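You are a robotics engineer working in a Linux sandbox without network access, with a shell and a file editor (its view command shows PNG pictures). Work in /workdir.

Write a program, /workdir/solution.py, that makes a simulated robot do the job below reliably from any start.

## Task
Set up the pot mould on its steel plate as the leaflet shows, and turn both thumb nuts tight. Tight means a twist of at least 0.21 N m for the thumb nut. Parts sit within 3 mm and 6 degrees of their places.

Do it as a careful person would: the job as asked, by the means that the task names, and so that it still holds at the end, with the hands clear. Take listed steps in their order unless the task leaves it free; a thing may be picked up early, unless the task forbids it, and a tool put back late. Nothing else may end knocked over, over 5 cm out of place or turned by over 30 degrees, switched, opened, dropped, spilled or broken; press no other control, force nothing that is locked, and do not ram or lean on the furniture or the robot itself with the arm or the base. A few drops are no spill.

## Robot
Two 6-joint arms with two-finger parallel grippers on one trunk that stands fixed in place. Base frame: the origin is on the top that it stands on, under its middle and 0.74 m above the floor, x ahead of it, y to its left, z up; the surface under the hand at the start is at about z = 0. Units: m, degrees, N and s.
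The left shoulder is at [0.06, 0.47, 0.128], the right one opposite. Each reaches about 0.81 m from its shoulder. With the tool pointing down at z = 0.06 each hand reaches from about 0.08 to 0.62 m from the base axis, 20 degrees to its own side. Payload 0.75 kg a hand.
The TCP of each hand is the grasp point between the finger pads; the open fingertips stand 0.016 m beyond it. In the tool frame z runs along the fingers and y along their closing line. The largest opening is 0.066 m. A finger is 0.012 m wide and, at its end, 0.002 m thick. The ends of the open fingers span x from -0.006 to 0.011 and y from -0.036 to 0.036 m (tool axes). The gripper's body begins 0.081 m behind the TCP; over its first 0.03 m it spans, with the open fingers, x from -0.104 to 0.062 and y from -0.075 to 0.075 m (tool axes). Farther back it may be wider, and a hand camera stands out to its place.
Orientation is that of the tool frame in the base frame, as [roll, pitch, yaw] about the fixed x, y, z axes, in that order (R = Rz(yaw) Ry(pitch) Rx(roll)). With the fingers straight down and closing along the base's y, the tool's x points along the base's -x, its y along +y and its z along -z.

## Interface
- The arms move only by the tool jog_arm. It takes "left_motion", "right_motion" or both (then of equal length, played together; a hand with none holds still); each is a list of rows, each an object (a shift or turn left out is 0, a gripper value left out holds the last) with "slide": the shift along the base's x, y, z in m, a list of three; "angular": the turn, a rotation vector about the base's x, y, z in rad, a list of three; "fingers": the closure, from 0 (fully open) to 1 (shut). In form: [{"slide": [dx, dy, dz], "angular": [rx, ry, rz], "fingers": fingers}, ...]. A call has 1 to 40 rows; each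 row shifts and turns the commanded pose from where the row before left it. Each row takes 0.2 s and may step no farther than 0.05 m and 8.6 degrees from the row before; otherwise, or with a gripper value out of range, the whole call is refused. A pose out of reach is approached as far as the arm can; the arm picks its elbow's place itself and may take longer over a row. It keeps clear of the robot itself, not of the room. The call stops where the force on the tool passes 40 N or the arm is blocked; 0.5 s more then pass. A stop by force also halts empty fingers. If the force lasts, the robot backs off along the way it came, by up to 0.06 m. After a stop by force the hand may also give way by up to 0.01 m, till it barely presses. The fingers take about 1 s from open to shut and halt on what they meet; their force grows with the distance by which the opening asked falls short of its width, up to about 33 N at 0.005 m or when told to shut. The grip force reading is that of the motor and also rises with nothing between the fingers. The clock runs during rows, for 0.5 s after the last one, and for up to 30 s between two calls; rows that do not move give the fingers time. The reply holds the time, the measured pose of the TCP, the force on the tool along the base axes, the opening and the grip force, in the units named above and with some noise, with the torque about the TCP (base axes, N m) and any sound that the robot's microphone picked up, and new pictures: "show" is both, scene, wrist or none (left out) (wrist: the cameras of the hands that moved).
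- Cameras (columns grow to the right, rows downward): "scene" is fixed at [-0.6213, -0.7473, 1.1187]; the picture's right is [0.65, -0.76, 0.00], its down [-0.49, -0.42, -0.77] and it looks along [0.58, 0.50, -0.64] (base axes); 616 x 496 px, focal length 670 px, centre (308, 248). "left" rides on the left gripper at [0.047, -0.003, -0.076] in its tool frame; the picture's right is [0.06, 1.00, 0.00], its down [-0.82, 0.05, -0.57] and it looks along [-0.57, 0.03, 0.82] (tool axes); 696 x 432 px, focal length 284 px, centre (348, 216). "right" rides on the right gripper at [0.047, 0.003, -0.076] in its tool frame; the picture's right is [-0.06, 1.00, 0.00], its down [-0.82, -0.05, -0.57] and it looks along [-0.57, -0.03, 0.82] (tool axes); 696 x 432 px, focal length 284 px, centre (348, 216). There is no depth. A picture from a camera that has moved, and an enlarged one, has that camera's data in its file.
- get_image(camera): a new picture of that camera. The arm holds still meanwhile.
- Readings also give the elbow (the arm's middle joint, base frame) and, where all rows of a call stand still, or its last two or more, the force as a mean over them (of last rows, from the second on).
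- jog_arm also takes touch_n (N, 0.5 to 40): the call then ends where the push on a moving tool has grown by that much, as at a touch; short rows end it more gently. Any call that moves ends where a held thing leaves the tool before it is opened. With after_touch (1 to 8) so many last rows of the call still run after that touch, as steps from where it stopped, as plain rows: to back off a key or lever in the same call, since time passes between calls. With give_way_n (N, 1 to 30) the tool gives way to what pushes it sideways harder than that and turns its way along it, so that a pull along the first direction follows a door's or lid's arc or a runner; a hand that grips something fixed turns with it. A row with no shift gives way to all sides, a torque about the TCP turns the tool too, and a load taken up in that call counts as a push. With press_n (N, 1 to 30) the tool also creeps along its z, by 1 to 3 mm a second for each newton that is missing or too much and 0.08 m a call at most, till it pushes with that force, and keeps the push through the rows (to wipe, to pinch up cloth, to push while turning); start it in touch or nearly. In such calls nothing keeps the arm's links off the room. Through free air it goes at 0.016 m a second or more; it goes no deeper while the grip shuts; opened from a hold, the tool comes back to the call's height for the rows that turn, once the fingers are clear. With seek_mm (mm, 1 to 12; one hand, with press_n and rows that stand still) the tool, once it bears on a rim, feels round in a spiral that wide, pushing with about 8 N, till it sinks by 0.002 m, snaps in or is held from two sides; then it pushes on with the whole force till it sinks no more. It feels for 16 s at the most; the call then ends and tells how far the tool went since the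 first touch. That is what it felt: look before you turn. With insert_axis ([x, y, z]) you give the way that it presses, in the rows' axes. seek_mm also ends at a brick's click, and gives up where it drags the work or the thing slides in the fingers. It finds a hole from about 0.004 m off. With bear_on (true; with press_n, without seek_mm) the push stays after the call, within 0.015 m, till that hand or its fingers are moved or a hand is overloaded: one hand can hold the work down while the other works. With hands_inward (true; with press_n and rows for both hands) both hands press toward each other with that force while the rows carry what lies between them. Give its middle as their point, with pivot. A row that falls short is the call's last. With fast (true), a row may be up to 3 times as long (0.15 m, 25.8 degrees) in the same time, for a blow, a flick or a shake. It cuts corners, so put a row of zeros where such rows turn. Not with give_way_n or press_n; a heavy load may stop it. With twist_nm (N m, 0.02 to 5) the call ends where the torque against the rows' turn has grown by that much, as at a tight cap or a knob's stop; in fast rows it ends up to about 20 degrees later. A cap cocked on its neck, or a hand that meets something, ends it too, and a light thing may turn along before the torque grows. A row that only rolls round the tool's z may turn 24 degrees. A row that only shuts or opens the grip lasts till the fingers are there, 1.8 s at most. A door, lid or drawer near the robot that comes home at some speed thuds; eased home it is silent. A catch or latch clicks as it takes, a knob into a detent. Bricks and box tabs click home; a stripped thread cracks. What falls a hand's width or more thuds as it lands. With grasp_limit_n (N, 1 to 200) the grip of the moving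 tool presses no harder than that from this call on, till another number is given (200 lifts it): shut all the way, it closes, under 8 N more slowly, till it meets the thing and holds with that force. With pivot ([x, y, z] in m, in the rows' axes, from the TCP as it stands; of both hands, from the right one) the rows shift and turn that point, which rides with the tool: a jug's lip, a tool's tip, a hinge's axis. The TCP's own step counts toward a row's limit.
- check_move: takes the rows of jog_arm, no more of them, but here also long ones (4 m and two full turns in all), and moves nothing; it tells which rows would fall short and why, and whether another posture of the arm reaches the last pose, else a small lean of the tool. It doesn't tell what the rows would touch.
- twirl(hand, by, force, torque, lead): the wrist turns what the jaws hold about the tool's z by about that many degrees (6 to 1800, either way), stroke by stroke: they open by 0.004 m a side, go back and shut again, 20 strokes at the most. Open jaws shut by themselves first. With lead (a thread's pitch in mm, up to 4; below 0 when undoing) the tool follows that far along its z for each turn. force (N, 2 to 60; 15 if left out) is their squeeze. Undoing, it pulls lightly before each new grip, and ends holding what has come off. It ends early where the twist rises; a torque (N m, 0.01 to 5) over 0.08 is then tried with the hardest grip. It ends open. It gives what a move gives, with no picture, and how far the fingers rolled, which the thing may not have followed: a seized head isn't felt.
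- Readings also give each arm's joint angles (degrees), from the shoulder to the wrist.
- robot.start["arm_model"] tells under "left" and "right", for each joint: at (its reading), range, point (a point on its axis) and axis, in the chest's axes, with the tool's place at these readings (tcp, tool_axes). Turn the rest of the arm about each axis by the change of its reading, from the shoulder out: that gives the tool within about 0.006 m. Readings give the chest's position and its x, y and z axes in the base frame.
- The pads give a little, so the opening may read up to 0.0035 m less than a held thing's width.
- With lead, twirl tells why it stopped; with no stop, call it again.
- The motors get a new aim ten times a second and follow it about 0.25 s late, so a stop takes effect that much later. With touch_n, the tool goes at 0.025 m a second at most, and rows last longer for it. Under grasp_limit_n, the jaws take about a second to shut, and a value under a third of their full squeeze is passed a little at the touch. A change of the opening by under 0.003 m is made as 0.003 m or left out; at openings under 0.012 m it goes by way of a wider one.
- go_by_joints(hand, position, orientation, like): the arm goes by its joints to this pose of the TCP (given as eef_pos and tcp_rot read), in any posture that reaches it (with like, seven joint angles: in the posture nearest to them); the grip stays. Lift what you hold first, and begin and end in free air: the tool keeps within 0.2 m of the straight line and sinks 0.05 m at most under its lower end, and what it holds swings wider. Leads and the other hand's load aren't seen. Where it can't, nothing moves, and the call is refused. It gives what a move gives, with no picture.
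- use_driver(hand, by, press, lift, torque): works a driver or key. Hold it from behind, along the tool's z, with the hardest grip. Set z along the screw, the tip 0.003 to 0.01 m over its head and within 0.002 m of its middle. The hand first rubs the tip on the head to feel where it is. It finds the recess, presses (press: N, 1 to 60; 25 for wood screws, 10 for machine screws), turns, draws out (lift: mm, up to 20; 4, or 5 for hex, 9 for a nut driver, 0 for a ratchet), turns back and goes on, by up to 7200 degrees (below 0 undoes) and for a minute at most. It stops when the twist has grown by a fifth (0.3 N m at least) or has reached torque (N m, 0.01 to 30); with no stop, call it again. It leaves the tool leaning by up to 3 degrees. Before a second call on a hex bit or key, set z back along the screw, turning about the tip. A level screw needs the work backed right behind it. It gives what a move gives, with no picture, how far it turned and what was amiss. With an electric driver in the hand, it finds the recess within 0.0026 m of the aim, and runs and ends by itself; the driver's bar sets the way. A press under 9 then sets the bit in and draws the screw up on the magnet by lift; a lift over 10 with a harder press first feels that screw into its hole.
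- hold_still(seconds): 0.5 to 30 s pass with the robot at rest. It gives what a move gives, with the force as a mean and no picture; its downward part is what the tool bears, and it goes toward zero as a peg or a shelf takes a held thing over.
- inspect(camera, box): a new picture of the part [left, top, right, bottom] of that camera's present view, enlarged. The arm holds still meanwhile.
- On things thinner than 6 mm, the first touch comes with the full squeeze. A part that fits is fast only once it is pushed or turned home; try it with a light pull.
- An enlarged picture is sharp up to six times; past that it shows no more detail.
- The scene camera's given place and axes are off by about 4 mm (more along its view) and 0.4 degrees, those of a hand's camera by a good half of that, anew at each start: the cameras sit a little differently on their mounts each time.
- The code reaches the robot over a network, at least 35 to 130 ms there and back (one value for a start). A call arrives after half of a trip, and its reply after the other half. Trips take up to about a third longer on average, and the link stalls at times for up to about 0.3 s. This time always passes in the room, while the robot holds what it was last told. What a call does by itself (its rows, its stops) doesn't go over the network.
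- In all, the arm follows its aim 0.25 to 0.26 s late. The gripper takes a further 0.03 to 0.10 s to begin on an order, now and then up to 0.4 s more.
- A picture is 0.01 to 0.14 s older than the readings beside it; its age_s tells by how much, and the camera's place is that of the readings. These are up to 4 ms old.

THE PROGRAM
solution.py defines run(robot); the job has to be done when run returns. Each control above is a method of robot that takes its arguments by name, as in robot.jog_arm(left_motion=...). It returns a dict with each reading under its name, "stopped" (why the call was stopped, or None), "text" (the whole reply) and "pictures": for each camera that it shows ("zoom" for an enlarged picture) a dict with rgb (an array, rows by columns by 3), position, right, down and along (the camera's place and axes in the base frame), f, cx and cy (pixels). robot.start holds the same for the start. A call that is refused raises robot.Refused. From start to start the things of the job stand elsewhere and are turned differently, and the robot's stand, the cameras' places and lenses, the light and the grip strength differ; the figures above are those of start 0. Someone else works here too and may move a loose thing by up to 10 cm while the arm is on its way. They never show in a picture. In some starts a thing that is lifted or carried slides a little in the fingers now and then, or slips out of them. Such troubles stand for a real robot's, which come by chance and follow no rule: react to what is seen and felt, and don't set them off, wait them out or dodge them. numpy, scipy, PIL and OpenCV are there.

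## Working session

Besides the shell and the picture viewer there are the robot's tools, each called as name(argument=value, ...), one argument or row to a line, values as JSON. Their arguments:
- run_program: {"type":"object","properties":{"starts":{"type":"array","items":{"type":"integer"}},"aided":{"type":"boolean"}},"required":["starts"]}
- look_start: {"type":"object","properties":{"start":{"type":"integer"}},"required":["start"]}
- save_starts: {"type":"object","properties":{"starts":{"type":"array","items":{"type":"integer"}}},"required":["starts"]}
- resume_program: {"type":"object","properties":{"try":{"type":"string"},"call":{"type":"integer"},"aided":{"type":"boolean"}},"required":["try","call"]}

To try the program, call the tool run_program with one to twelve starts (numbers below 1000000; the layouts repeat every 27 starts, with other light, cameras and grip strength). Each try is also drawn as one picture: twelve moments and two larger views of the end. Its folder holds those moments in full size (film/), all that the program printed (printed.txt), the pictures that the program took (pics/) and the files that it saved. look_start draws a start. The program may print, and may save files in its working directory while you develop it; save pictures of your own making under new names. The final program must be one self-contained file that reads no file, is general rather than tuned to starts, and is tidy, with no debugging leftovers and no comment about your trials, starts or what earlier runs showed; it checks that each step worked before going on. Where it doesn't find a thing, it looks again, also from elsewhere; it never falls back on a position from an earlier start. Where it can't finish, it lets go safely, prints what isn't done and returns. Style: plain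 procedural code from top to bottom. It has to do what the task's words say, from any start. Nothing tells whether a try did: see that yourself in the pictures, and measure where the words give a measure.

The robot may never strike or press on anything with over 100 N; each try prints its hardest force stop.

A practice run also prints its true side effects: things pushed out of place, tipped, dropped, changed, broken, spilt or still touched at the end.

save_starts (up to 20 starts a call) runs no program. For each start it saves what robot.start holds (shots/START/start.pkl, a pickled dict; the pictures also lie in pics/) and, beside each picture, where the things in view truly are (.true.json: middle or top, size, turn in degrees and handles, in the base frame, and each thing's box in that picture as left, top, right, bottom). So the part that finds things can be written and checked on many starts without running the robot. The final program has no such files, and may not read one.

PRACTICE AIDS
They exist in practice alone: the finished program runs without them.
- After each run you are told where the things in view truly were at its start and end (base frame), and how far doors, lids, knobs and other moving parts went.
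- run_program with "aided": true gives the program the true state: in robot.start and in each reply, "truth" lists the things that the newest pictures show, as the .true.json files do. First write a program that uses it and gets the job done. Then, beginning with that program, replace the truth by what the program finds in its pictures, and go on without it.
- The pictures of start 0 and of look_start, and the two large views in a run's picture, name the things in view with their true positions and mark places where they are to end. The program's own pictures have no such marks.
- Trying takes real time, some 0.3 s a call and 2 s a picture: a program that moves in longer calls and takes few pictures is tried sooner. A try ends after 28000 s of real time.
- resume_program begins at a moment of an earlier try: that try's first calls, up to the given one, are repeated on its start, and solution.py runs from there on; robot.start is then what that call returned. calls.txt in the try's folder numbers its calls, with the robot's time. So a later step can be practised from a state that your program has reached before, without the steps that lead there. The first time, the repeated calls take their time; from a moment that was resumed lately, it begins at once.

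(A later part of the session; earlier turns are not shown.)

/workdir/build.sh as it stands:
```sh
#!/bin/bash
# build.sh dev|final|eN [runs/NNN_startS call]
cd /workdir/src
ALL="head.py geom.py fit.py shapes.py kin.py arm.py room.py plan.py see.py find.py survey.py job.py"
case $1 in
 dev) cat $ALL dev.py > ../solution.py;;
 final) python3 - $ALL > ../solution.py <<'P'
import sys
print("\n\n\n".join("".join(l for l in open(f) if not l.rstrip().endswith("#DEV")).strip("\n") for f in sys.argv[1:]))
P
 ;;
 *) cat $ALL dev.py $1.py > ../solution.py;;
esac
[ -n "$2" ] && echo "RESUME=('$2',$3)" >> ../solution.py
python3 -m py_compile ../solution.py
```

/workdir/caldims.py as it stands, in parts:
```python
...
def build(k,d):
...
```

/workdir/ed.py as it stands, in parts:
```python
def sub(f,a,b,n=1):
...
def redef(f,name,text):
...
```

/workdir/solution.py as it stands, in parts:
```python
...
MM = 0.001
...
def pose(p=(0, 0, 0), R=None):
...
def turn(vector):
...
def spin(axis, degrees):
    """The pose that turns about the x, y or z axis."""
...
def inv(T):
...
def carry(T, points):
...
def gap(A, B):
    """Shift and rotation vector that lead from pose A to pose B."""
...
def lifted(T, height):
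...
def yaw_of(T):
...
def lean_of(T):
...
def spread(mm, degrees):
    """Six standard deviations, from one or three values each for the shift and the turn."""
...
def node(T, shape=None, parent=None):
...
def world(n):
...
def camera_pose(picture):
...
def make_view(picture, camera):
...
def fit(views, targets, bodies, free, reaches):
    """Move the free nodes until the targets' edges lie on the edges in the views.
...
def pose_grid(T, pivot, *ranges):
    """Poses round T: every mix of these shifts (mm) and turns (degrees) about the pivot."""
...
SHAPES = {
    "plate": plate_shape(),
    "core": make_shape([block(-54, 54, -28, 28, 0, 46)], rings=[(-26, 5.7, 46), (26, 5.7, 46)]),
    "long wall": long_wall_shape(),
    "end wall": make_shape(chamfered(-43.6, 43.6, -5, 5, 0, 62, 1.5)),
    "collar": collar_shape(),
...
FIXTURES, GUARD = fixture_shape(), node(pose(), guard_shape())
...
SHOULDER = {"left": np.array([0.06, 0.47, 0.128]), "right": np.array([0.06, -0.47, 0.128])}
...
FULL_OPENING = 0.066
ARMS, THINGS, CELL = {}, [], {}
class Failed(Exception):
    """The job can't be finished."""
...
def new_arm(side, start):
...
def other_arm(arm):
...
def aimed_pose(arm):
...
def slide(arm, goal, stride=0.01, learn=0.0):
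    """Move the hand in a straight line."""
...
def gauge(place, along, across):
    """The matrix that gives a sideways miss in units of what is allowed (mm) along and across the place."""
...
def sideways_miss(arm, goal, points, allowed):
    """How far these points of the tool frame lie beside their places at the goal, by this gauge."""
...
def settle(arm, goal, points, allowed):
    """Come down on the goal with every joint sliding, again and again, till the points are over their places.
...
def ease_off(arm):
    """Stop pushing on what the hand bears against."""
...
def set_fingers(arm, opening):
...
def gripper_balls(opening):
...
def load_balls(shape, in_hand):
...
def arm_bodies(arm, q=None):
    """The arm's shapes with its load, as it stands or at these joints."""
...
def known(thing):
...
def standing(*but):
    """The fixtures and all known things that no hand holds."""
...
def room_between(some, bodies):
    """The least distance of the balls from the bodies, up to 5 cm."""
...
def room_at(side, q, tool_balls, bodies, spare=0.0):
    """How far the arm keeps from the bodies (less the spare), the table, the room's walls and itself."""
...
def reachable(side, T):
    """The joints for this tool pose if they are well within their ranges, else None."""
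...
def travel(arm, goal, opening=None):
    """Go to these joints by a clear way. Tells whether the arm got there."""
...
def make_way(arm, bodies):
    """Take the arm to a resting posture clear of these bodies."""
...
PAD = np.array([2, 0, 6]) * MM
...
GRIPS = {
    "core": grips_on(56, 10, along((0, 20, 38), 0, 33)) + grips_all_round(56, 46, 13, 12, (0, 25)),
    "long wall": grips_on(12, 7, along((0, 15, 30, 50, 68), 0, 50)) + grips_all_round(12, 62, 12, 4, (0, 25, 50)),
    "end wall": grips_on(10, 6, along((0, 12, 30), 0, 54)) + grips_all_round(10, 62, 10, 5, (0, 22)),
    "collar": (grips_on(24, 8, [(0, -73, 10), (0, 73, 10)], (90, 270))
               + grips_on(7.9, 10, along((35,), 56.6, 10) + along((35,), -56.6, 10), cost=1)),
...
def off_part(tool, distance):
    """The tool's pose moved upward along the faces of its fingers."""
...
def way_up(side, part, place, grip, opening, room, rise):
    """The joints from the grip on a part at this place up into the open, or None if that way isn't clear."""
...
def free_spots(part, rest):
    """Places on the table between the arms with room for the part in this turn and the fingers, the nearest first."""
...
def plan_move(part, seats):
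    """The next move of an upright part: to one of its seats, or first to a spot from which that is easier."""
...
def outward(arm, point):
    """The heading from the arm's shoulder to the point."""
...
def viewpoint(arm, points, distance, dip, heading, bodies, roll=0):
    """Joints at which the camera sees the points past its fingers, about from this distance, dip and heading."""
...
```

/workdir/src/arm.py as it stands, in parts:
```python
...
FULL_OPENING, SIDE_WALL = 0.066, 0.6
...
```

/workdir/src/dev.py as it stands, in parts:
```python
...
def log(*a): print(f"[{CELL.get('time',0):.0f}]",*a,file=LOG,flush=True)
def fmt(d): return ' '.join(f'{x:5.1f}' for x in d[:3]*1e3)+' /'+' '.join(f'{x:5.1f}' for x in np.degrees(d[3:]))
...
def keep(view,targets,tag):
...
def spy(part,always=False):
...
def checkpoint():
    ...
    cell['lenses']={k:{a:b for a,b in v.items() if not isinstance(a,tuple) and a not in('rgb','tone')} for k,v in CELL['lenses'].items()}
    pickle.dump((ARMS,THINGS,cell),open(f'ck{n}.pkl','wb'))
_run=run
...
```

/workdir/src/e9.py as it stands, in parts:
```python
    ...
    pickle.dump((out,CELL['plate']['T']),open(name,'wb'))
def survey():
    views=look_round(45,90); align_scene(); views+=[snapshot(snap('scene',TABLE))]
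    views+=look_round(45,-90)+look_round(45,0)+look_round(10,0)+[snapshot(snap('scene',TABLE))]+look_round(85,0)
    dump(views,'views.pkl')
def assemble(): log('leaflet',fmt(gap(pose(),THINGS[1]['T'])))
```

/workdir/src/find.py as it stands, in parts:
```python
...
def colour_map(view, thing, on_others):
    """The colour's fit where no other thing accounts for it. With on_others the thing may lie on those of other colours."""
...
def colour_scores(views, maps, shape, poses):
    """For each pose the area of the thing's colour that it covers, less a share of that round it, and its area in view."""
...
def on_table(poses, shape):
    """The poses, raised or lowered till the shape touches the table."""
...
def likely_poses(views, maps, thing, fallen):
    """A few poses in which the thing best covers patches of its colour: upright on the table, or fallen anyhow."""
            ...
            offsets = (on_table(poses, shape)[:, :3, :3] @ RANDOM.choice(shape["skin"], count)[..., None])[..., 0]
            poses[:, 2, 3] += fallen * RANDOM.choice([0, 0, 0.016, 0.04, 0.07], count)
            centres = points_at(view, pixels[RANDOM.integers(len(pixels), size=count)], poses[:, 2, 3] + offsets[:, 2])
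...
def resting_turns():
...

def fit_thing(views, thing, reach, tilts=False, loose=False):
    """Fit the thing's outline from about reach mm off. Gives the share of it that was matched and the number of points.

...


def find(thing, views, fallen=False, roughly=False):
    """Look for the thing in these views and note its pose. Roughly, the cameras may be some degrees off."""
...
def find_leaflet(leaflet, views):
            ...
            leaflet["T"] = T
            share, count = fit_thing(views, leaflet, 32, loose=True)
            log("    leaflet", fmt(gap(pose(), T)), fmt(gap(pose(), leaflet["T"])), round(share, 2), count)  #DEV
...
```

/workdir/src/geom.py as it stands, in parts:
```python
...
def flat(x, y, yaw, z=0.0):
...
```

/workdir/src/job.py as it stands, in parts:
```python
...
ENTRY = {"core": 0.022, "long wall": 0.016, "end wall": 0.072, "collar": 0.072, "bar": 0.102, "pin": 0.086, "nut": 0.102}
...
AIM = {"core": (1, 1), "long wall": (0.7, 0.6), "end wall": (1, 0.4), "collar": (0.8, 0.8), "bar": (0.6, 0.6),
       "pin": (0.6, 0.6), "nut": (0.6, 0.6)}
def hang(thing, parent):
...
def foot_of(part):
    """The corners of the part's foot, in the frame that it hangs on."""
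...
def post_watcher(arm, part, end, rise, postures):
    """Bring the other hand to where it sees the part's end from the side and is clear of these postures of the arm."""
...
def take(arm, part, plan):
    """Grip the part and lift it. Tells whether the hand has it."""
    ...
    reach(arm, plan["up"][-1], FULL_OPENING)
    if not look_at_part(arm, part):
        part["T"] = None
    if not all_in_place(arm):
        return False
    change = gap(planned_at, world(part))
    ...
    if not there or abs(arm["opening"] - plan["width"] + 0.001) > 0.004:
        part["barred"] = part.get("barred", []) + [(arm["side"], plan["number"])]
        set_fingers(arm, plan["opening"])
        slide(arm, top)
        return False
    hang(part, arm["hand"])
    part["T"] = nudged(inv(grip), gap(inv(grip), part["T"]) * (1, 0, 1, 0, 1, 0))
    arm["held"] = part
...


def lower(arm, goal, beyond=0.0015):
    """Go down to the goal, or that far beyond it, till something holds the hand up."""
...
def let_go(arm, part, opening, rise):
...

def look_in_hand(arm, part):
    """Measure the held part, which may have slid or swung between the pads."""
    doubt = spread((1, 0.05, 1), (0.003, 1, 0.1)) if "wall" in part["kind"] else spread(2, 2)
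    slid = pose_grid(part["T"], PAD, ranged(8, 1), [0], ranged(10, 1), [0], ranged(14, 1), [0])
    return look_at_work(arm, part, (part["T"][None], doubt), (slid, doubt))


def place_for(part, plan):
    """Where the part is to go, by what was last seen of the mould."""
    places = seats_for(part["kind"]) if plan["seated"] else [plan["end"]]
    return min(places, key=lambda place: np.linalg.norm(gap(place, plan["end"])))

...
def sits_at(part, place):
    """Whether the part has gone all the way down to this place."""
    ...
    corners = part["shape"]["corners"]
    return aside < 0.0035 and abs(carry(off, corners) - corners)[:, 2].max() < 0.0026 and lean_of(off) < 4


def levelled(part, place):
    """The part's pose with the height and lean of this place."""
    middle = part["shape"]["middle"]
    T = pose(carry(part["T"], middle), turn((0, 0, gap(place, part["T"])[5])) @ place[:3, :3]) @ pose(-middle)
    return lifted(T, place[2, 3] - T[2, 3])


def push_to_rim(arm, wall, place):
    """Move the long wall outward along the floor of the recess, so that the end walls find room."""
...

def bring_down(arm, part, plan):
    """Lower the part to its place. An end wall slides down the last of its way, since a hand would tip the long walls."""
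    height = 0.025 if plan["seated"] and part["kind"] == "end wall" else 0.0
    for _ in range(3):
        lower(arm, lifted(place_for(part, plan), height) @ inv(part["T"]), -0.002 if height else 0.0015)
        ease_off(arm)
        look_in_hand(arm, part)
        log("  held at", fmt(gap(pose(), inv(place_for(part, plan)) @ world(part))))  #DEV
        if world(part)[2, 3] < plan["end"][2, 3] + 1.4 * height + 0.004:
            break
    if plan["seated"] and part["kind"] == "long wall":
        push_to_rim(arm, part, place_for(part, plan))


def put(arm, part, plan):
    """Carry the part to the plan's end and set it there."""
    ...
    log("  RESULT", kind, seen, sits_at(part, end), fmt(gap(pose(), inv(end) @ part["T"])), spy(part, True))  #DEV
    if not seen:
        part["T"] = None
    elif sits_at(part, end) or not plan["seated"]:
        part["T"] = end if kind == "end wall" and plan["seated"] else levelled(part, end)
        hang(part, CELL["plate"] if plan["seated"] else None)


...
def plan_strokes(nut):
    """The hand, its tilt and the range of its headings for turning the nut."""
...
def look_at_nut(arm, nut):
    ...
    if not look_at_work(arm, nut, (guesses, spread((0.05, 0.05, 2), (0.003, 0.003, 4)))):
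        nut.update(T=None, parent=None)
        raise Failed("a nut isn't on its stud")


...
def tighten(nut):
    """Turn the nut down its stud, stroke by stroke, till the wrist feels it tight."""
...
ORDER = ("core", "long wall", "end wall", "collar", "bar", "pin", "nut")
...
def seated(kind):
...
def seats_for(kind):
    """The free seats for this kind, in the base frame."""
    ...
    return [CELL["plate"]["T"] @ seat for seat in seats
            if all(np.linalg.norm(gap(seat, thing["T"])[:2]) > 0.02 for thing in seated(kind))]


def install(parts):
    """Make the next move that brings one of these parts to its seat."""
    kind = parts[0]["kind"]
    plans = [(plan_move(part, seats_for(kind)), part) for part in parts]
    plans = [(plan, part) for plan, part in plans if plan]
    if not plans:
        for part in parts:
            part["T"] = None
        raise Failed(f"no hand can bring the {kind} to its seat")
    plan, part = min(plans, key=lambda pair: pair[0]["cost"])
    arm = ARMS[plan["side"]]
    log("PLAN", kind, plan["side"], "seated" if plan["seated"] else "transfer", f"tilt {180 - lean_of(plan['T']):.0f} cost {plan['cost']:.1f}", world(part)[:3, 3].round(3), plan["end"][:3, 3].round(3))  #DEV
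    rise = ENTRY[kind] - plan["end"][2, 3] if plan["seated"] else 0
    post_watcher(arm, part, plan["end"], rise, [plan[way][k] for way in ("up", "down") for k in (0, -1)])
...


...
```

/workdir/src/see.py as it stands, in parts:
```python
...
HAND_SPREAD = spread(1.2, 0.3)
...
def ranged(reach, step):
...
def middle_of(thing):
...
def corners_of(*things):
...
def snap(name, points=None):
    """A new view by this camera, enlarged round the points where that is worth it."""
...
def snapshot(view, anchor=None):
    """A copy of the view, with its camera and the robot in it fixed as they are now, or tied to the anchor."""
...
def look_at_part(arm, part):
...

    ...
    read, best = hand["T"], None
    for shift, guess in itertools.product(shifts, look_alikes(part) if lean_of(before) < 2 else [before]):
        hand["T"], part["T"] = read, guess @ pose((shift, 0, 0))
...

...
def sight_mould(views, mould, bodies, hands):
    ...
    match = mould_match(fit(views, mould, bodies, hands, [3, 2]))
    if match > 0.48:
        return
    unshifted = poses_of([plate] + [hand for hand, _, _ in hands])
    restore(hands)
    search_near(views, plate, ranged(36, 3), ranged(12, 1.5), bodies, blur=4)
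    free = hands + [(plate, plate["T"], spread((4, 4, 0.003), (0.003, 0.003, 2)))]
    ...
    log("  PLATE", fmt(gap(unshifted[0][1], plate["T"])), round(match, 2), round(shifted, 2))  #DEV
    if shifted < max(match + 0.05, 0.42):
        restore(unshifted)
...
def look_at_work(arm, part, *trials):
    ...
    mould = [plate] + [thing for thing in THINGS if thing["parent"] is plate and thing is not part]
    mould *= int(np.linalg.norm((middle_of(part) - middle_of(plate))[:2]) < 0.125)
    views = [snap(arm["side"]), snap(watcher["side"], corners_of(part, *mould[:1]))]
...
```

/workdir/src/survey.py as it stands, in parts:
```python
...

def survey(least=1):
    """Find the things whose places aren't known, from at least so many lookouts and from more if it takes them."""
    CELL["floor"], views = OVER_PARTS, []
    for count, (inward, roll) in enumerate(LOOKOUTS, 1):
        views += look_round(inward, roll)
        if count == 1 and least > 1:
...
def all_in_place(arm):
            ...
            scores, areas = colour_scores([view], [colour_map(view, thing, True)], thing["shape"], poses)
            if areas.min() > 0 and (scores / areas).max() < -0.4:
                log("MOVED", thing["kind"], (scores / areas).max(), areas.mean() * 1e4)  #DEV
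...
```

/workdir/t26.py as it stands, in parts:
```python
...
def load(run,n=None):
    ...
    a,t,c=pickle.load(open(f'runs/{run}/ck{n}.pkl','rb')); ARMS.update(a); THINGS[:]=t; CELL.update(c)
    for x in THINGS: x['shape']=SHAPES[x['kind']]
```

```bash
cd /workdir; grep -h MOVED runs/0[23]*/log.txt | cut -c1-100 | sed 's/^.*MOVED/MOVED/' | head -20; python3 - <<'P'
from ed import *
sub('see.py','''    if match > 0.48:
        return''','''    if match > 0.62:
        return''')
sub('see.py','search_near(views, plate, ranged(36, 3), ranged(12, 1.5), bodies, blur=4)','search_near(views, plate, ranged(36, 3), ranged(12, 1.5), bodies, ranged(99, 3), 4)')
sub('see.py','if shifted < max(match + 0.05, 0.42):','if shifted < max(match + 0.08, 0.45):')
sub('see.py','''    mould *= int(np.linalg.norm((middle_of(part) - middle_of(plate))[:2]) < 0.125)''','''    mould *= int(np.linalg.norm((middle_of(part) - middle_of(plate))[:2]) < 0.125 and not plate["doubted"])''')
# ---------------- find.py
sub('find.py','[0, 0, 0.016, 0.04, 0.07]','[0, 0, 0, 0.013, 0.04, 0.07, 0.09]')
redef('find.py','look_alikes','''def half_turn(shape, axis):
    """The pose that turns the shape half round about its middle."""
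    middle = shape["middle"] * (0, 0, 1)
    return pose(middle) @ spin(axis, 180) @ pose(-middle)


def look_alikes(thing):
    """The poses in which the thing shows about the same patch of colour as in its own."""
    kind, T, shape = thing["kind"], thing["T"], thing["shape"]
    if kind == "pin" and thing["fell"]:
        head = shape["skin"].mean(0)
        turns = [pose()] + [spin("z", yaw) @ spin("y", 85) for yaw in range(0, 360, 12)]
        return [T] + [pose(carry(T, head)) @ other @ pose(-head) for other in turns]
    turns = [spin("z", yaw) for yaw in {"long wall": (0, 180), "nut": (0, 15, 30)}.get(kind, (0,))]
    if thing["fell"] and kind not in ("collar", "bar"):
        turns += [half_turn(shape, "x") @ other for other in turns]
    return [T @ other for other in turns]
''')
redef('find.py','find','''def find(thing, views, roughly=False):
    """Look for the thing in these views and note its pose. Roughly, the cameras may be some degrees off."""
    thing["T"], shape, fallen = None, thing["shape"], thing["fell"]
    maps = [colour_map(view, thing, fallen) for view in views]
    best, tried = (0, 0, None), []
    for guess in likely_poses(views, maps, thing, fallen):
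        if any(np.linalg.norm(gap(guess, other) * (1, 1, 1, 0.03, 0.03, 0.03)) < 0.004 for other in tried) or len(tried) > 5:
            continue
        tried.append(guess)
        sizes = [colour_scores([view], [match], shape, guess[None])[1][0] * view["f"] / np.linalg.norm(gap(world(view["camera"]), guess)[:3])
                 for view, match in zip(views, maps)]
        near = [views[k] for k in np.argsort(sizes)[-4:]]
        thing["T"] = guess
        for thing["T"] in look_alikes(thing):
            share, count = fit_thing(near, thing, max(6, 60 * shape["radius"] * (1 + roughly)), spread(4, 1))
            score, area = colour_scores(views, maps, shape, thing["T"][None])
            log("    try", thing["kind"], fmt(gap(pose(), thing["T"])), round(share, 2), count, (score / (area + 1e-9)).round(2))  #DEV
            if share > 0.44 + 12 / (count + 25) and score[0] > 0.05 * area[0] and share ** 4 * count > best[0]:
                best = share ** 4 * count, share, thing["T"]
        if best[1] > 0.7 and not fallen:
            break
    thing["T"] = best[2]
    return thing["T"] is not None
''')
redef('find.py','fit_thing','''def fit_thing(views, thing, reach, camera_doubt):
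    """Fit the thing's outline from about reach mm off. Gives the share of it that was matched and the number of points."""
    bodies, views = standing()[1:], [dict(view, camera=node(world(view["camera"]))) for view in views]
    turns = ranged(1, 1 / 3) * min(12, np.degrees(reach * MM / thing["shape"]["radius"]))
    search_near(views, thing, ranged(reach, min(reach / 4, 4)), turns, bodies)
    doubt = spread(reach, 6) if thing["fell"] else spread((reach, reach, 0.1), (0.05, 0.05, 5))
    free = [(thing, thing["T"], doubt)] + [(view["camera"], view["camera"]["T"], camera_doubt) for view in views]
    _, share, count = fit(views, [thing], bodies, free, [r for r in (12, 8, 5, 3, 2, 1.3) if r <= 0.7 * reach + 1])
    return share[0], count[0]
''')
sub('find.py','fit_thing(views, leaflet, 32, loose=True)','fit_thing(views, leaflet, 32, spread(4, 1))')
# ---------------- survey.py
redef('survey.py','survey','''def come_to_rest(part):
    """Make a fallen part's pose exact where it lies level, or on the table. The collar and the bar have no wrong way up."""
    T, shape = part["T"], part["shape"]
    if part["kind"] in ("collar", "bar") and T[2, 2] < 0:
        T = T @ half_turn(shape, "x")
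    upward = max((rest[2, :3] for rest in resting_turns()), key=lambda way: way @ T[2, :3])
    tilt, middle = np.cross(T[:3, :3] @ upward, (0, 0, 1)), carry(T, shape["middle"])
    if np.linalg.norm(tilt) < 0.0012 / shape["radius"] + 0.015:
        T = pose(middle, turn(tilt)) @ pose(-middle) @ T
    part["T"] = on_table(T[None].copy(), shape)[0] if carry(T, shape["corners"])[:, 2].min() < 0.005 else T


def look_closely(part):
    """Find out from nearby, and from several sides, how a fallen part lies. Its place is forgotten if it isn't there."""
    wide, close = [], []
    points = corners_of(part) + 0.012 * np.sign(corners_of(part) - middle_of(part))
    for arm in ARMS.values():
        for dip, swing in ((42, 35), (55, -35)):
            q = viewpoint(arm, points, 0.17 + part["shape"]["radius"], dip, outward(arm, middle_of(part)) + swing,
                          standing() + arm_bodies(other_arm(arm)))
            if q is not None and travel(arm, q, FULL_OPENING):
                wide.append(snapshot(snap(arm["side"])))
                close.append(snapshot(snap(arm["side"], points)))
        make_way(arm, arm_bodies(other_arm(arm)))
    dump(part, wide, close)  #DEV
    if len(wide) < 2 or find(part, wide):
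        results = []
        for part["T"] in look_alikes(part)[:1 if part["kind"] == "pin" else None] * bool(close):
            results.append((*fit_thing(close, part, 4, HAND_SPREAD), part["T"]))
            log("    close", fmt(gap(pose(), part["T"])), np.round(results[-1][:2], 3))  #DEV
        part["T"] = max(results, key=lambda result: result[0], default=[part["T"]])[-1]
        come_to_rest(part)
        log("CLOSE", part["kind"], fmt(gap(pose(), part["T"])), part["T"][2, :3].round(2), spy(part, True))  #DEV
        for view in close: keep(view, [part], "close")  #DEV


def survey(least=1):
    """Find the things whose places aren't known, from at least so many lookouts and from more if it takes them."""
    CELL["floor"], views, plate = OVER_PARTS, [], CELL["plate"]
    lost = [thing for thing in THINGS if thing["T"] is None]
    for count, (inward, roll) in enumerate(LOOKOUTS, 1):
        views += look_round(inward, roll)
        if count == 1 and least > 1:
            align_scene()
        if count % 3 == 1:
            views.append(snapshot(snap("scene", TABLE)))
        for thing in lost:
            thing["fell"] |= thing["T"] is None and thing["kind"] in GRIPS and count > least + 3
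            if thing["T"] is None and count >= least + thing["fell"] and find(thing, views):
                log("SURVEY", count, thing["kind"], fmt(gap(pose(), thing["T"])))  #DEV
                if thing is plate and plate["T"][:3, 0] @ CELL["plate axis"] < 0:
                    plate["T"] = plate["T"] @ spin("z", 180)
        if all(thing["T"] is not None for thing in lost):
            break
    else:
        raise Failed("not found: " + ", ".join(thing["kind"] for thing in lost if thing["T"] is None))
    CELL["floor"] = 0.0
    for thing in lost:
        if thing["fell"]:
            look_closely(thing)
''')
sub('survey.py','.max() < -0.4:','.max() < -0.55:')
# ---------------- job.py
sub('job.py','''    if not look_at_part(arm, part):
        part["T"] = None
''','''    if not look_at_part(arm, part):
        part["failures"].append(((arm["side"], plan["number"]), planned_at))
        part["T"] = None
''')
sub('job.py','''        part["barred"] = part.get("barred", []) + [(arm["side"], plan["number"])]
''','''        part["failures"].append(((arm["side"], plan["number"]), planned_at))
''')
sub('job.py','''    hang(part, arm["hand"])
''','''    part["origin"] = world(part)
    hang(part, arm["hand"])
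''')
redef('job.py','look_in_hand','''def look_in_hand(arm, part):
    """Measure the held part, which may have slid or swung between the pads. Tells whether it was seen."""
    by_faces = "wall" in part["kind"] and abs(part["T"][1, 1]) > 0.9
    doubt, before = spread((1, 0.05, 1), (0.003, 1, 0.1)) if by_faces else spread(2, 2), part["T"]
    for shift, step, angle in ((1, 1, 1), (2.5, 2.5, 3)):
        slid = pose_grid(before, PAD, ranged(8 * shift, step), [0], ranged(10 * shift, step), [0], ranged(14 * angle, angle), [0])
        if look_at_work(arm, part, (before[None], doubt), (slid, doubt)):
            return True
        part["T"] = before
    return False
'''.replace('for shift, step, angle in ((1, 1, 1), (2.5, 2.5, 3)):','for step in (1, 2.5):').replace('ranged(8 * shift, step), [0], ranged(10 * shift, step), [0], ranged(14 * angle, angle)','ranged(8, 1) * step, [0], ranged(10, 1) * step, [0], ranged(14, 1) * step'))
redef('job.py','line_up','''def goal_over(arm, part, plan, height):
    """The hand's pose that holds the part this high over its place. If that is far from the plan, its way is checked anew."""
    place, grip = place_for(part, plan), inv(part["T"])
    change = gap(plan["end"] @ plan["T"], place @ grip)
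    if np.linalg.norm(change[:3]) > 0.008 or np.linalg.norm(change[3:]) > 0.09:
        way = way_up(arm["side"], part, lifted(place, plan["fall"]), grip, arm["opening"], -0.002, 0.048)
        log("  changed", fmt(change), bool(way))  #DEV
        watcher = arm_bodies(other_arm(arm))
        if not way or any(room_at(arm["side"], q, gripper_balls(arm["opening"]), watcher, 0.01) < -0.002 for q in way):
            raise Failed(f"the {part['kind']} has slid too far in the fingers")
    return lifted(place, height) @ grip


def line_up(arm, part, plan, height):
    """Hold the part this high over its place, by sight."""
    allowed = gauge(plan["end"], *(AIM[part["kind"]] if plan["seated"] else (1, 1) if lean_of(plan["end"]) > 1 else (2.5, 2.5)))
    goal = goal_over(arm, part, plan, height)
    slide(arm, lifted(goal, 0.01), learn=1.0)
    for attempt in range(4):
        if not any(settle(arm, goal, foot_of(part), allowed) for _ in range(2)):
            raise Failed(f"something holds the {arm['side']} arm up")
        if not look_in_hand(arm, part) and plan["seated"]:
            raise Failed(f"the {part['kind']} can't be made out in the fingers")
        goal = goal_over(arm, part, plan, height)
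        miss = sideways_miss(arm, goal, foot_of(part), allowed)
        log("  line up", fmt(gap(pose(), inv(place_for(part, plan)) @ lifted(world(part), -height))), f"miss {miss:.2f}")  #DEV
        if miss < 1.2 + 0.3 * attempt:
            break
''')
sub('job.py','''    return aside < 0.0035 and abs(carry(off, corners) - corners)[:, 2].max() < 0.0026 and lean_of(off) < 4
''','''    in_line = part["kind"] == "pin" or abs(yaw_of(off)) < 4
    return aside < 0.0035 and abs(carry(off, corners) - corners)[:, 2].max() < 0.0026 and lean_of(off) < 4 and in_line
''')
redef('job.py','levelled','''def levelled(part, place):
    """The part's pose with the height and lean of this place."""
    middle = part["shape"]["middle"]
    T = pose(carry(part["T"], middle), turn((0, 0, gap(place, part["T"])[5])) @ place[:3, :3]) @ pose(-middle)
    return lifted(T, place[2, 3] - T[2, 3])
''')
redef('job.py','bring_down','''def bring_down(arm, part, plan):
    """Lower the part to its place, or to the height from which it slides there."""
    fall = plan["fall"]
    for attempt in range(3):
        if (attempt or fall) and world(part)[2, 3] < plan["end"][2, 3] + 1.4 * fall + 0.004:
            break
        lower(arm, lifted(place_for(part, plan), fall) @ inv(part["T"]), -0.002 if fall else 0.0015)
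        ease_off(arm)
        look_in_hand(arm, part)
        log("  held at", fmt(gap(pose(), inv(place_for(part, plan)) @ world(part))))  #DEV
    if plan["seated"] and part["kind"] == "long wall":
        push_to_rim(arm, part, place_for(part, plan))
''')
sub('job.py','''    if not seen:
        part["T"] = None
    elif sits_at(part, end) or not plan["seated"]:
        part["T"] = end if kind == "end wall" and plan["seated"] else levelled(part, end)
        hang(part, CELL["plate"] if plan["seated"] else None)
''','''    part["fell"] = not seen or lean_of(part["T"]) > 4
    if not seen:
        part["T"] = None
    elif not plan["seated"]:
        part["T"] = levelled(part, end)
''')
sub('job.py','''        nut.update(T=None, parent=None)
''','''        nut["doubted"] = nut["fell"] = True
''')
sub('job.py','''            if all(np.linalg.norm(gap(seat, thing["T"])[:2]) > 0.02 for thing in seated(kind))]
''','''            if all(np.linalg.norm(gap(seat, thing["T"])[:2]) > 0.02 for thing in seated(kind))]


def take_seat(part):
    """Count the part to the mould if it sits in one of the free seats. Tells whether it does."""
    seats = [seat for seat in seats_for(part["kind"]) if sits_at(part, seat)]
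    if seats:
        seat = min(seats, key=lambda place: np.linalg.norm(gap(place, part["T"])))
        part.update(T=seat if part["kind"] == "end wall" else levelled(part, seat), fell=False)
        hang(part, CELL["plate"])
    return bool(seats)


def lies_on_plate(part):
    return (abs(carry(inv(CELL["plate"]["T"]) @ world(part), part["shape"]["points"])[:, :2]) < (0.13, 0.08)).all(1).any()
''')
s=open('src/job.py').read(); s=s[:s.index('def install(parts):')]+'''def move_one(parts, seats):
    """Make the next move that brings one of these parts to one of the seats or, without seats, to a free spot."""
    kind = parts[0]["kind"]
    plans = [(plan_move(part, seats), part) for part in parts]
    plans = [(plan, part) for plan, part in plans if plan]
    if not plans:
        for part in parts:
            part.update(doubted=True, failures=[], fell=part["fell"] or lies_on_plate(part))
        raise Failed(f"no hand can bring the {kind} to its seat")
    plan, part = min(plans, key=lambda pair: pair[0]["cost"])
    arm, origin = ARMS[plan["side"]], world(part)
    log("PLAN", kind, plan["side"], "seated" if plan["seated"] else "transfer", f"tilt {180 - lean_of(plan['T']):.0f} cost {plan['cost']:.1f} grip {(carry(plan['T'], PAD) * 1e3).round()}", world(part)[:3, 3].round(3), plan["end"][:3, 3].round(3), plan["end"][2, :3].round(1))  #DEV
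    rise = ENTRY[kind] - plan["end"][2, 3] if plan["seated"] else 0
    post_watcher(arm, part, plan["end"], rise, [plan[way][k] for way in ("up", "down") for k in (0, -1)])
    try:
        if take(arm, part, plan):
            put(arm, part, plan)
    except Failed:
        part["failures"].append(((plan["side"], plan["number"]), origin))
        raise


def next_step():
    """Do the next thing that the job needs. Tells whether there was one."""
    if not all(known(thing) for thing in THINGS):
        survey()
        return True
    loose = [thing for kind in ORDER for thing in THINGS if thing["kind"] == kind and thing["parent"] is None]
    due = [part for part in loose if part["kind"] == loose[0]["kind"]]
    if any(take_seat(part) for part in due):
        return True
    strays = sorted(filter(lies_on_plate, loose), key=lambda part: -middle_of(part)[2])
    slack = [nut for nut in seated("nut") if not nut["tight"]]
    if strays:
        move_one(strays[:1], seats_for(due[0]["kind"]) if len(strays) == 1 and strays[0]["kind"] == due[0]["kind"] else [])
    elif slack:
        tighten(slack[0])
    elif due:
        move_one(due, seats_for(due[0]["kind"]))
    return bool(slack or loose)


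# ---------------------------------------------------------------- setbacks

def back_out(arm):
    """Take the hand straight up, with what it holds, over all the parts."""
    if not arm["held"]:
        set_fingers(arm, min(max(arm["opening"], 0.012) + 0.008, FULL_OPENING))
    lowest = corners_of(*arm["fingers"].values(), *[arm["held"]] * bool(arm["held"]))[:, 2].min()
    for rise in np.arange(OVER_PARTS - lowest, 0, -0.02):
        if reachable(arm["side"], off_part(aimed_pose(arm), rise)) is not None:
            slide(arm, off_part(aimed_pose(arm), rise), 0.005)
            break


def set_down(arm):
    """Put what the hand holds back where it was, or on a free spot, and if need be turned as it hangs."""
    part = arm["held"]
    look_in_hand(arm, part)
    origin, grip, free = part["origin"], inv(part["T"]), min(arm["opening"] + 0.01, FULL_OPENING)
    spots = [origin] if room_between(load_balls(part["shape"], origin), standing()) > 0.005 else []
    for rest in (origin, world(part)):
        spots += [spot for group in itertools.islice(free_spots(part, [rest]), 100) for spot in group]
    for spot in spots:
        down = way_up(arm["side"], part, spot, grip, free, 0.0005, 0.048)
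        if down:
            log("PLAN set down", part["kind"], spot[:3, 3].round(3), spot[2, :3].round(2))  #DEV
            post_watcher(arm, part, spot, 0, [down[0], down[-1]])
            put(arm, part, {"T": grip, "end": spot, "down": down, "free": free, "seated": False, "fall": 0.0})
            return
    raise Failed(f"there is no room for the {part['kind']}")


def recover():
    """Free the hands, and forget the places that are in doubt. What stood on a doubted part has to be found anew as well."""
    for arm in ARMS.values():
        back_out(arm)
    for arm in ARMS.values():
        if arm["held"]:
            set_down(arm)
    for kind, later in zip(ORDER, range(1, len(ORDER))):
        if any(part["doubted"] for part in seated(kind)):
            for part in (part for other in ORDER[later:] for part in seated(other)):
                part["doubted"] = part["fell"] = True
    for thing in THINGS:
        if thing["doubted"]:
            thing.update(T=None, parent=None, doubted=False, tight=False)


def assemble():
    """Work through the job. After a setback, go on from what is then seen."""
    setbacks, upset = 0, False
    for _ in range(120):
        checkpoint()  #DEV
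        try:
            if upset:
                recover()
                upset = False
            elif not next_step():
                return
        except (Failed, CELL["robot"].Refused, np.linalg.LinAlgError) as trouble:
            log("SETBACK", trouble)  #DEV
            setbacks, upset = setbacks + 1, True
            if setbacks > 12:
                raise
    raise Failed("the parts don't stay in their seats")


def withdraw(arm):
    """Lower what the hand still holds till it bears on something, let it go, and raise the arm."""
    part = arm["held"]
    if part:
        lower(arm, lifted(arm["hand"]["T"], -corners_of(part)[:, 2].min()))
        let_go(arm, part, min(arm["opening"] + 0.01, FULL_OPENING), 0.04)
    back_out(arm)
    make_way(arm, arm_bodies(other_arm(arm)))


# ---------------------------------------------------------------- from the start to the end

def begin(robot):
    start = robot.start
    THINGS[:] = [dict(node(None, SHAPES[kind]), kind=kind, fell=False, doubted=False, tight=False, failures=[]) for kind in KINDS]
    CELL.update({"robot": robot, "fixtures": node(pose(), FIXTURES), "plate": THINGS[0], "sightings": [],
                 "floor": OVER_ALL, "back limit": 0.9, "side limit": SIDE_WALL - 0.02})
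    ARMS.update({side: new_arm(side, start) for side in SHOULDER})
    cameras = {"scene": node(camera_pose(start["pictures"]["scene"])), **{side: ARMS[side]["camera"] for side in ARMS}}
    CELL["lenses"] = {name: make_view(start["pictures"][name], cameras[name]) for name in cameras}


def get_bearings():
    """Find the plate and the leaflet, and learn both arms' errors."""
    plate, leaflet = THINGS[:2]
    views = first_look()
    for arm in ARMS.values():
        make_way(other_arm(arm), arm_bodies(arm))
        views += calibrate(arm)
    log("calibrated", CELL["misfit"], CELL["plate"]["T"][:3, 3].round(4), yaw_of(CELL["plate"]["T"]), [np.degrees(a["errors"][:6]).round(1) for a in ARMS.values()])  #DEV
    fit_thing(views, leaflet, 24, spread(4, 1))
    CELL["back limit"], CELL["plate axis"] = corners_of(leaflet)[:, 0].max(), plate["T"][:3, 0]


def run(robot):
    begin(robot)
    troubles = (Failed, robot.Refused, np.linalg.LinAlgError)
    try:
        get_bearings()
        assemble()
    except troubles as trouble:
        print("Stopped:", trouble)
        log("FAILED", trouble)  #DEV
    for arm in ARMS.values():
        try:
            withdraw(arm)
        except troubles as trouble:
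            print(f"The {arm['side']} arm stays where it is:", trouble)
    undone = [f"seat the {part['kind']}" for part in THINGS if part["kind"] in ORDER and part["parent"] is not CELL["plate"]]
    undone += ["tighten the nut" for part in THINGS if part["kind"] == "nut" and not part["tight"]]
    print("Not done: " + ", ".join(undone) if undone else "The mould is set up and both nuts are tight.")
'''
open('src/job.py','w').write(s)
# the first survey is the one that has not aligned the scene camera yet
sub('survey.py','''def survey(least=1):
    """Find the things whose places aren't known, from at least so many lookouts and from more if it takes them."""
    CELL["floor"], views, plate = OVER_PARTS, [], CELL["plate"]
    lost = [thing for thing in THINGS if thing["T"] is None]
''','''def survey():
    """Find the things whose places aren't known, from as many lookouts as it takes, and from three at least if they are many."""
    CELL["floor"], views, plate = OVER_PARTS, [], CELL["plate"]
    lost = [thing for thing in THINGS if thing["T"] is None]
    least = 3 if len(lost) > 8 else 1
''')
P
cat >> src/dev.py <<'E'
def dump(part,wide,close):
    strip=lambda vs:[{k:v for k,v in w.items() if k in('rgb','camera','f','centre','size','robot')} for w in vs]
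    pickle.dump((THINGS,[t is part for t in THINGS].index(True),strip(wide),strip(close),CELL['back limit']),open(f'close{CELL["robot"].n}.pkl','wb'))
E
python3 - <<'P'
import re
s=open('/workdir/src/dev.py').read()
s=s.replace("""            for x in THINGS: x['shape']=SHAPES[x['kind']]
""","""            for x in THINGS:
                x['shape']=SHAPES[x['kind']]
                for k,v in (('fell',False),('doubted',False),('tight',False),('failures',[])): x.setdefault(k,v)
            CELL.setdefault('side limit',0.58); CELL.setdefault('plate axis',np.array([1,0,0]))
""").replace("    pickle.dump((ARMS,THINGS,cell)","    for x in THINGS: x.pop('ways',None)\n    pickle.dump((ARMS,THINGS,cell)")
open('/workdir/src/dev.py','w').write(s)
s=open('/workdir/t26.py').read()
s=s.replace("    for x in THINGS: x['shape']=SHAPES[x['kind']]","""    for x in THINGS:
        x['shape']=SHAPES[x['kind']]
        for k,v in (('fell',False),('doubted',False),('tight',False),('failures',[])): x.setdefault(k,v)
    CELL.setdefault('side limit',0.58)""")
open('/workdir/t26.py','w').write(s)
P
./build.sh dev; python3 -m pyflakes solution.py 2>&1 | head
```

```text
MOVED long wall -0.4939840445621758 20.958385516384027
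MOVED long wall -0.40361491228080504 20.456179378775808
MOVED long wall -0.5359435837811516 18.663375112760043
python3.13: No module named pyflakes
```

```bash
cd /workdir; cat > t10.py <<'E'
exec(open('t26.py').read())
import json,time
KIND={'mould plate':'plate','mould core':'core','clamp bar':'bar','drain pin':'pin','thumb nut':'nut','pin holder':'holder'}
class Rb: pass
def setup(s):
    r=Rb(); r.start=pickle.load(open(f'shots/{s}/start.pkl','rb')); begin(r); CELL['floor']=0
    for t in json.load(open(f'shots/{s}/pics/000_scene.true.json'))['things']:
        k=KIND.get(t['name'],t['name']); T=flat(*t['centre'][:2],t['yaw'])
        if k=='long wall': T=T@pose((0,.002,0))
        [x for x in THINGS if x['kind']==k and x['T'] is None][0]['T']=T
        if k=='leaflet': CELL['back limit']=t['centre'][0]+.0965
def brief(t,p):
    g=carry(p['T'],PAD)*1e3
    return f"{t['kind'][:3]}{'' if p['seated'] else '~'}:{p['side'][0]}{180-lean_of(p['T']):.0f}/{p['cost']:.1f}"+(f"@{abs(g[0]):.0f}" if abs(g[0])>20 else '')+(f"z{g[2]:.0f}w{p['width']*1e3:.0f}" if t['kind']=='collar' else '')
def simulate(upto=None):
    out=[]
    for k in ORDER:
        if k==upto: break
        while (todo:=[t for t in THINGS if t['kind']==k and t['parent'] is None and t['T'] is not None]):
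            P=[(plan_move(t,seats_for(k)),i) for i,t in enumerate(todo)]; P=[p for p in P if p[0]]
            if not P or len(out)>22: return out+[k+':NONE']
            p,i=min(P,key=lambda x:x[0]['cost']); t=todo[i]; out.append(brief(t,p)); t['T']=p['end']
            if p['seated']:
                assert take_seat(t)
                if k=='nut': out.append('T%s%d:%d'%((lambda a:(a[0][0],a[1],a[3]-a[2]))(plan_strokes(t))))
    return out
if __name__=='__main__' and len(sys.argv)>1:
  for s in map(int,sys.argv[1:]):
    setup(s); t0=time.time(); out=simulate()
    print(s,f'{time.time()-t0:.0f}s',' '.join(out),flush=True)
E
(python3 t10.py $(seq 0 13) > /tmp/a.txt 2>&1 &  python3 t10.py $(seq 14 26) > /tmp/b.txt 2>&1; wait); cat /tmp/a.txt /tmp/b.txt
```

```text
0 3s cor:r0/0.1 lon:l10/0.4 lon:l28/1.9 end:l0/0.4 end~:l0/2.9 end:r10/0.3 col:r0/0.5z16w32 bar:l20/1.2 pin:r10/0.2 pin:l28/1.6 nut:l0/0.0 Tl0:330 nut:r20/1.0 Tr0:325
1 3s cor:r0/0.1 lon:r0/0.1 lon~:l0/3.2 lon:r10/0.6 end:l20/0.9 end~:l0/3.0 end:r10/0.3 col:r0/0.8z16w32 bar:r10/0.3 pin:l20/0.9 pin:l36/2.5 nut:r0/0.0 Tr0:325 nut:l10/0.2 Tl0:325
2 6s cor:r0/0.1 lon:l10/0.4 lon:r36/4.6@30 end:l10/0.2 end:l28/1.9 col:r0/0.6z16w32 bar:l20/3.1@46 pin:l10/0.4 pin:l20/1.1 nut:l10/0.2 Tr0:325 nut:r10/0.3 Tr0:330
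3 4s cor:r0/0.2 lon:l0/0.0 lon:l0/0.2 end:l0/0.2 end:l36/2.7 col:r0/0.8z16w32 bar:l0/0.1 pin:l0/0.0 pin:l10/0.2 nut:l0/0.0 Tl0:330 nut:r10/0.5 Tr0:325
4 4s cor:r0/0.1 lon:l0/0.2 lon:l10/0.3 end:l0/0.2 end:l36/2.6 col:r0/0.6z16w32 bar:l0/0.2 pin:l0/0.0 pin:l45/3.9 nut:l0/0.0 Tl0:325 nut:r28/1.4 Tr0:325
5 3s cor:r0/0.1 lon:r28/2.0 lon:l36/2.5 end:l28/1.9 end~:l0/2.8 end:r10/0.3 col:r0/0.6z16w32 bar:r0/0.1 pin:l28/1.3 pin:l36/2.9 nut:l10/0.2 Tl0:325 nut:r28/1.3 Tr0:330
6 4s cor~:l45/7.7@38 cor:r0/0.0 lon:l10/0.3 lon:l20/1.0 end:l0/0.2 end~:l0/2.9 end:r10/0.3 col:r0/0.7z16w32 bar:r0/0.1 pin:l10/0.2 pin:l20/0.8 nut:l0/0.0 Tl0:330 nut:l36/3.2 Tr0:325
7 4s cor:r10/0.3 lon:l20/1.1 lon:l20/1.6 end:l0/0.4 end~:l0/2.8 end:r10/0.3 col:r0/0.5z16w32 bar:r0/0.1 pin:l20/0.7 pin:l28/1.5 nut:l0/0.0 Tl0:330 nut:r10/0.4 Tr0:325
8 4s cor:r0/0.1 lon:l20/1.3 lon:l28/2.0 end:l20/1.0 end~:l0/2.8 end:r10/0.3 col:r0/0.6z16w32 bar:r0/0.1 pin:l20/0.9 pin:l36/2.3 nut:l10/0.2 Tl0:330 nut:r10/0.2 Tr0:330
9 4s cor:r0/0.2 lon:l0/0.0 lon:l10/0.4 end:l0/0.2 end:l36/2.9 col:r0/0.5z16w32 bar:l0/0.3 pin:l0/0.0 pin:l10/0.6 nut:l0/0.0 Tl0:325 nut:r0/0.0 Tr0:325
10 4s cor:r0/0.2 lon:l10/0.9 lon:l20/1.4 end:l0/0.2 end~:l0/2.9 end:r10/0.3 col:r0/0.6z16w32 bar:r0/0.1 pin:l20/0.7 pin:l28/1.7 nut:l0/0.0 Tl0:325 nut:r28/2.0 Tr0:325
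11 5s cor:r0/0.0 lon:l10/0.2 lon~:l20/3.5 lon:l10/0.2 end:l0/0.2 end:l28/1.9 col:r0/0.5z16w32 bar:r10/0.3 pin:l0/0.0 pin:r10/0.5 nut:l0/0.0 Tl0:325 nut:r20/0.7 Tr0:330
12 7s cor:r0/0.2 lon~:l0/2.6 lon:r0/0.1 lon:l36/5.6@68 end:r20/0.8 end~:l10/3.2 end:r10/0.5 col:r0/0.5z16w32 bar:r20/1.1 pin:r10/0.2 pin:l36/2.9 nut:r0/0.0 Tr0:330 nut:r28/1.3 Tr20:90
13 4s cor:r0/0.1 lon:l28/1.6 lon:l10/0.4 end:l0/0.3 end~:l0/3.0 end:r10/0.3 col:r0/0.6z16w32 bar:r0/0.1 pin:l10/0.7 pin:l28/1.3 nut:l0/0.1 Tl0:325 nut:r10/0.5 Tr0:330
14 3s cor:r10/0.2 lon:l20/1.3 lon:l36/2.7 end:l20/1.0 end~:l0/2.9 end:r10/0.3 col:r0/0.6z16w32 bar:r10/0.5 pin:l20/1.3 pin:l36/2.6 nut:l10/0.2 Tl0:330 nut~:l10/2.7 nut:r0/0.0 Tr0:325
15 3s cor:r0/0.1 lon:l20/1.7 lon:l28/1.9 end:l10/0.5 end~:l0/2.9 end:r10/0.2 col:r0/0.6z16w32 bar:r0/0.1 pin:l20/0.7 pin:l28/2.1 nut:l0/0.0 Tl0:325 nut~:l0/2.5 nut:r0/0.0 Tr0:325
16 10s cor:r0/0.0 lon:l10/0.4 lon:l20/2.0 end:l0/0.2 end~:l20/3.7 end:r10/0.3 col:r0/0.5z16w32 bar:r0/0.1 pin~:l28/3.9 pin:l10/0.2 pin:l28/1.6 nut:r0/0.0 Tr0:325 nut:l20/0.8 Tl0:325
17 5s cor:r0/0.0 lon:l0/0.0 lon:l36/5.0@50 end:l0/0.2 end:l28/1.7 col:r0/0.5z16w32 bar:r0/0.1 pin:l0/0.0 pin:l10/0.2 nut:r28/1.3 Tr0:325 nut:l20/1.7 Tl0:325
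18 4s cor:r0/0.2 lon:r0/0.2 lon:l10/0.8 end:l0/0.3 end~:l0/2.9 end:r10/0.3 col:r0/0.6z16w32 bar:r0/0.1 pin:l20/0.6 pin:l28/1.4 nut:l0/0.0 Tl0:330 nut:r20/0.7 Tr0:325
19 3s cor:r10/0.3 lon:l10/0.5 lon:l28/2.6 end:l10/0.3 end~:l0/2.9 end:r10/0.3 col:r0/0.8z16w32 bar:r10/0.7 pin:l20/0.7 pin:l28/1.7 nut:l10/0.2 Tl0:325 nut:r28/1.4 Tr0:325
20 5s cor:r10/0.3 lon:r20/1.3 lon~:l0/3.0 lon:r0/0.5 end:r28/2.0 end~:l0/5.6 end:r36/2.9 col:r0/0.5z16w32 bar:r10/0.8 pin~:l0/2.8 pin:r10/0.3 pin~:l10/3.5 pin:r20/0.8 nut:r10/0.2 Tr0:330 nut:r36/2.4 Tr36:70
21 3s cor:r0/0.1 lon:l10/0.6 lon:l28/1.7 end:l0/0.4 end~:l0/2.9 end:r10/0.3 col:r0/0.5z16w32 bar:r0/0.1 pin:l20/0.6 pin:l28/1.4 nut:r0/0.0 Tr0:325 nut:l0/0.0 Tl0:330
22 6s cor:r0/0.1 lon:l10/0.3 lon~:l28/5.2@30 lon:l0/0.0 end:l0/0.2 end:r36/2.8 col:r0/0.5z16w32 bar:r0/0.0 pin:l0/0.1 pin:l10/0.9 nut:l0/0.0 Tl0:330 nut:r10/0.2 Tr0:325
23 4s cor:r0/0.0 lon:l0/0.3 lon:l36/2.8 end:l0/0.2 end:l20/1.1 col:r0/0.5z16w32 bar:r10/0.3 pin:l10/0.2 pin:l20/1.0 nut:l0/0.0 Tl0:325 nut:l28/1.6 Tr0:330
24 5s cor:r10/0.3 lon:l10/0.5 lon:l36/4.9@50 end:l10/0.4 end~:l0/2.9 end:r10/0.3 col:r0/0.5z16w32 bar:r10/0.5 pin:l20/0.7 pin:l28/1.3 nut:l0/0.1 Tl0:330 nut:r20/0.8 Tr0:330
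25 4s cor:r0/0.1 lon:l10/0.2 lon:l10/0.6 end:l0/0.2 end:l36/3.1 col:r0/0.5z16w32 bar:l0/0.2 pin:l0/0.0 pin:l10/0.5 nut:l0/0.0 Tl0:325 nut:l28/1.5 Tr0:325
26 4s cor:r0/0.1 lon:l10/0.5 lon:r28/2.2 end:l0/0.3 end~:l0/2.9 end:r10/0.3 col:r0/0.6z16w32 bar:r0/0.1 pin:r20/0.8 pin:l28/1.7 nut:l0/0.0 Tl0:325 nut:r28/2.0 Tr0:330
```

```bash
cd /workdir
./build.sh dev runs/031_start33 321
```

```text
(no output)
```

resume_program(
  try="031_start33",
  call=321,
)

```text
start 33: the program ran to its end; ended at 1724 s after 567 calls; force stops 0; side effects: none; picture: runs/034_start33/film.png
truly, at the start (base frame, m): mould plate middle [0.327, -0.029, 0.051], turned -92.0 degrees; mould core middle [0.522, -0.107, 0.023], turned 130.0 degrees; long wall middle [0.129, 0.272, 0.031], turned -6.0 degrees; end wall middle [0.318, 0.278, 0.031], turned -81.0 degrees; long wall middle [0.143, 0.158, 0.031], turned -125.0 degrees; end wall middle [0.311, 0.165, 0.031], turned -97.0 degrees; collar middle [0.41, -0.305, 0.006], turned 133.0 degrees; clamp bar middle [0.201, -0.061, 0.007], turned -95.0 degrees; drain pin middle [0.417, 0.206, 0.03], turned 148.0 degrees; drain pin middle [0.353, 0.171, 0.03], turned 81.0 degrees; thumb nut middle [0.265, 0.386, 0.009], turned 5.0 degrees; thumb nut middle [0.419, 0.154, 0.009], turned 64.0 degrees; pin holder middle [0.418, 0.305, 0.011], turned -90.0 degrees; leaflet middle [0.591, 0.244, 0.133], turned -91.0 degrees
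truly, at the end (base frame, m): mould plate middle [0.327, -0.029, 0.051], turned -92.0 degrees; mould core middle [0.327, -0.029, 0.033], turned 88.0 degrees; long wall middle [0.375, -0.03, 0.041], turned 88.0 degrees; end wall middle [0.33, 0.037, 0.041], turned -2.0 degrees; long wall middle [0.279, -0.027, 0.041], turned -92.0 degrees; end wall middle [0.324, -0.094, 0.041], turned 178.0 degrees; collar middle [0.327, -0.029, 0.046], turned -92.0 degrees; clamp bar middle [0.327, -0.029, 0.079], turned -92.0 degrees; drain pin middle [0.326, -0.055, 0.074], turned 106.0 degrees; drain pin middle [0.329, -0.003, 0.074], turned 58.0 degrees; thumb nut middle [0.323, -0.137, 0.095], turned -154.0 degrees; thumb nut middle [0.331, 0.079, 0.095], turned 7.0 degrees; pin holder middle [0.418, 0.305, 0.011], turned -90.0 degrees; leaflet middle [0.591, 0.244, 0.133], turned -91.0 degrees
```

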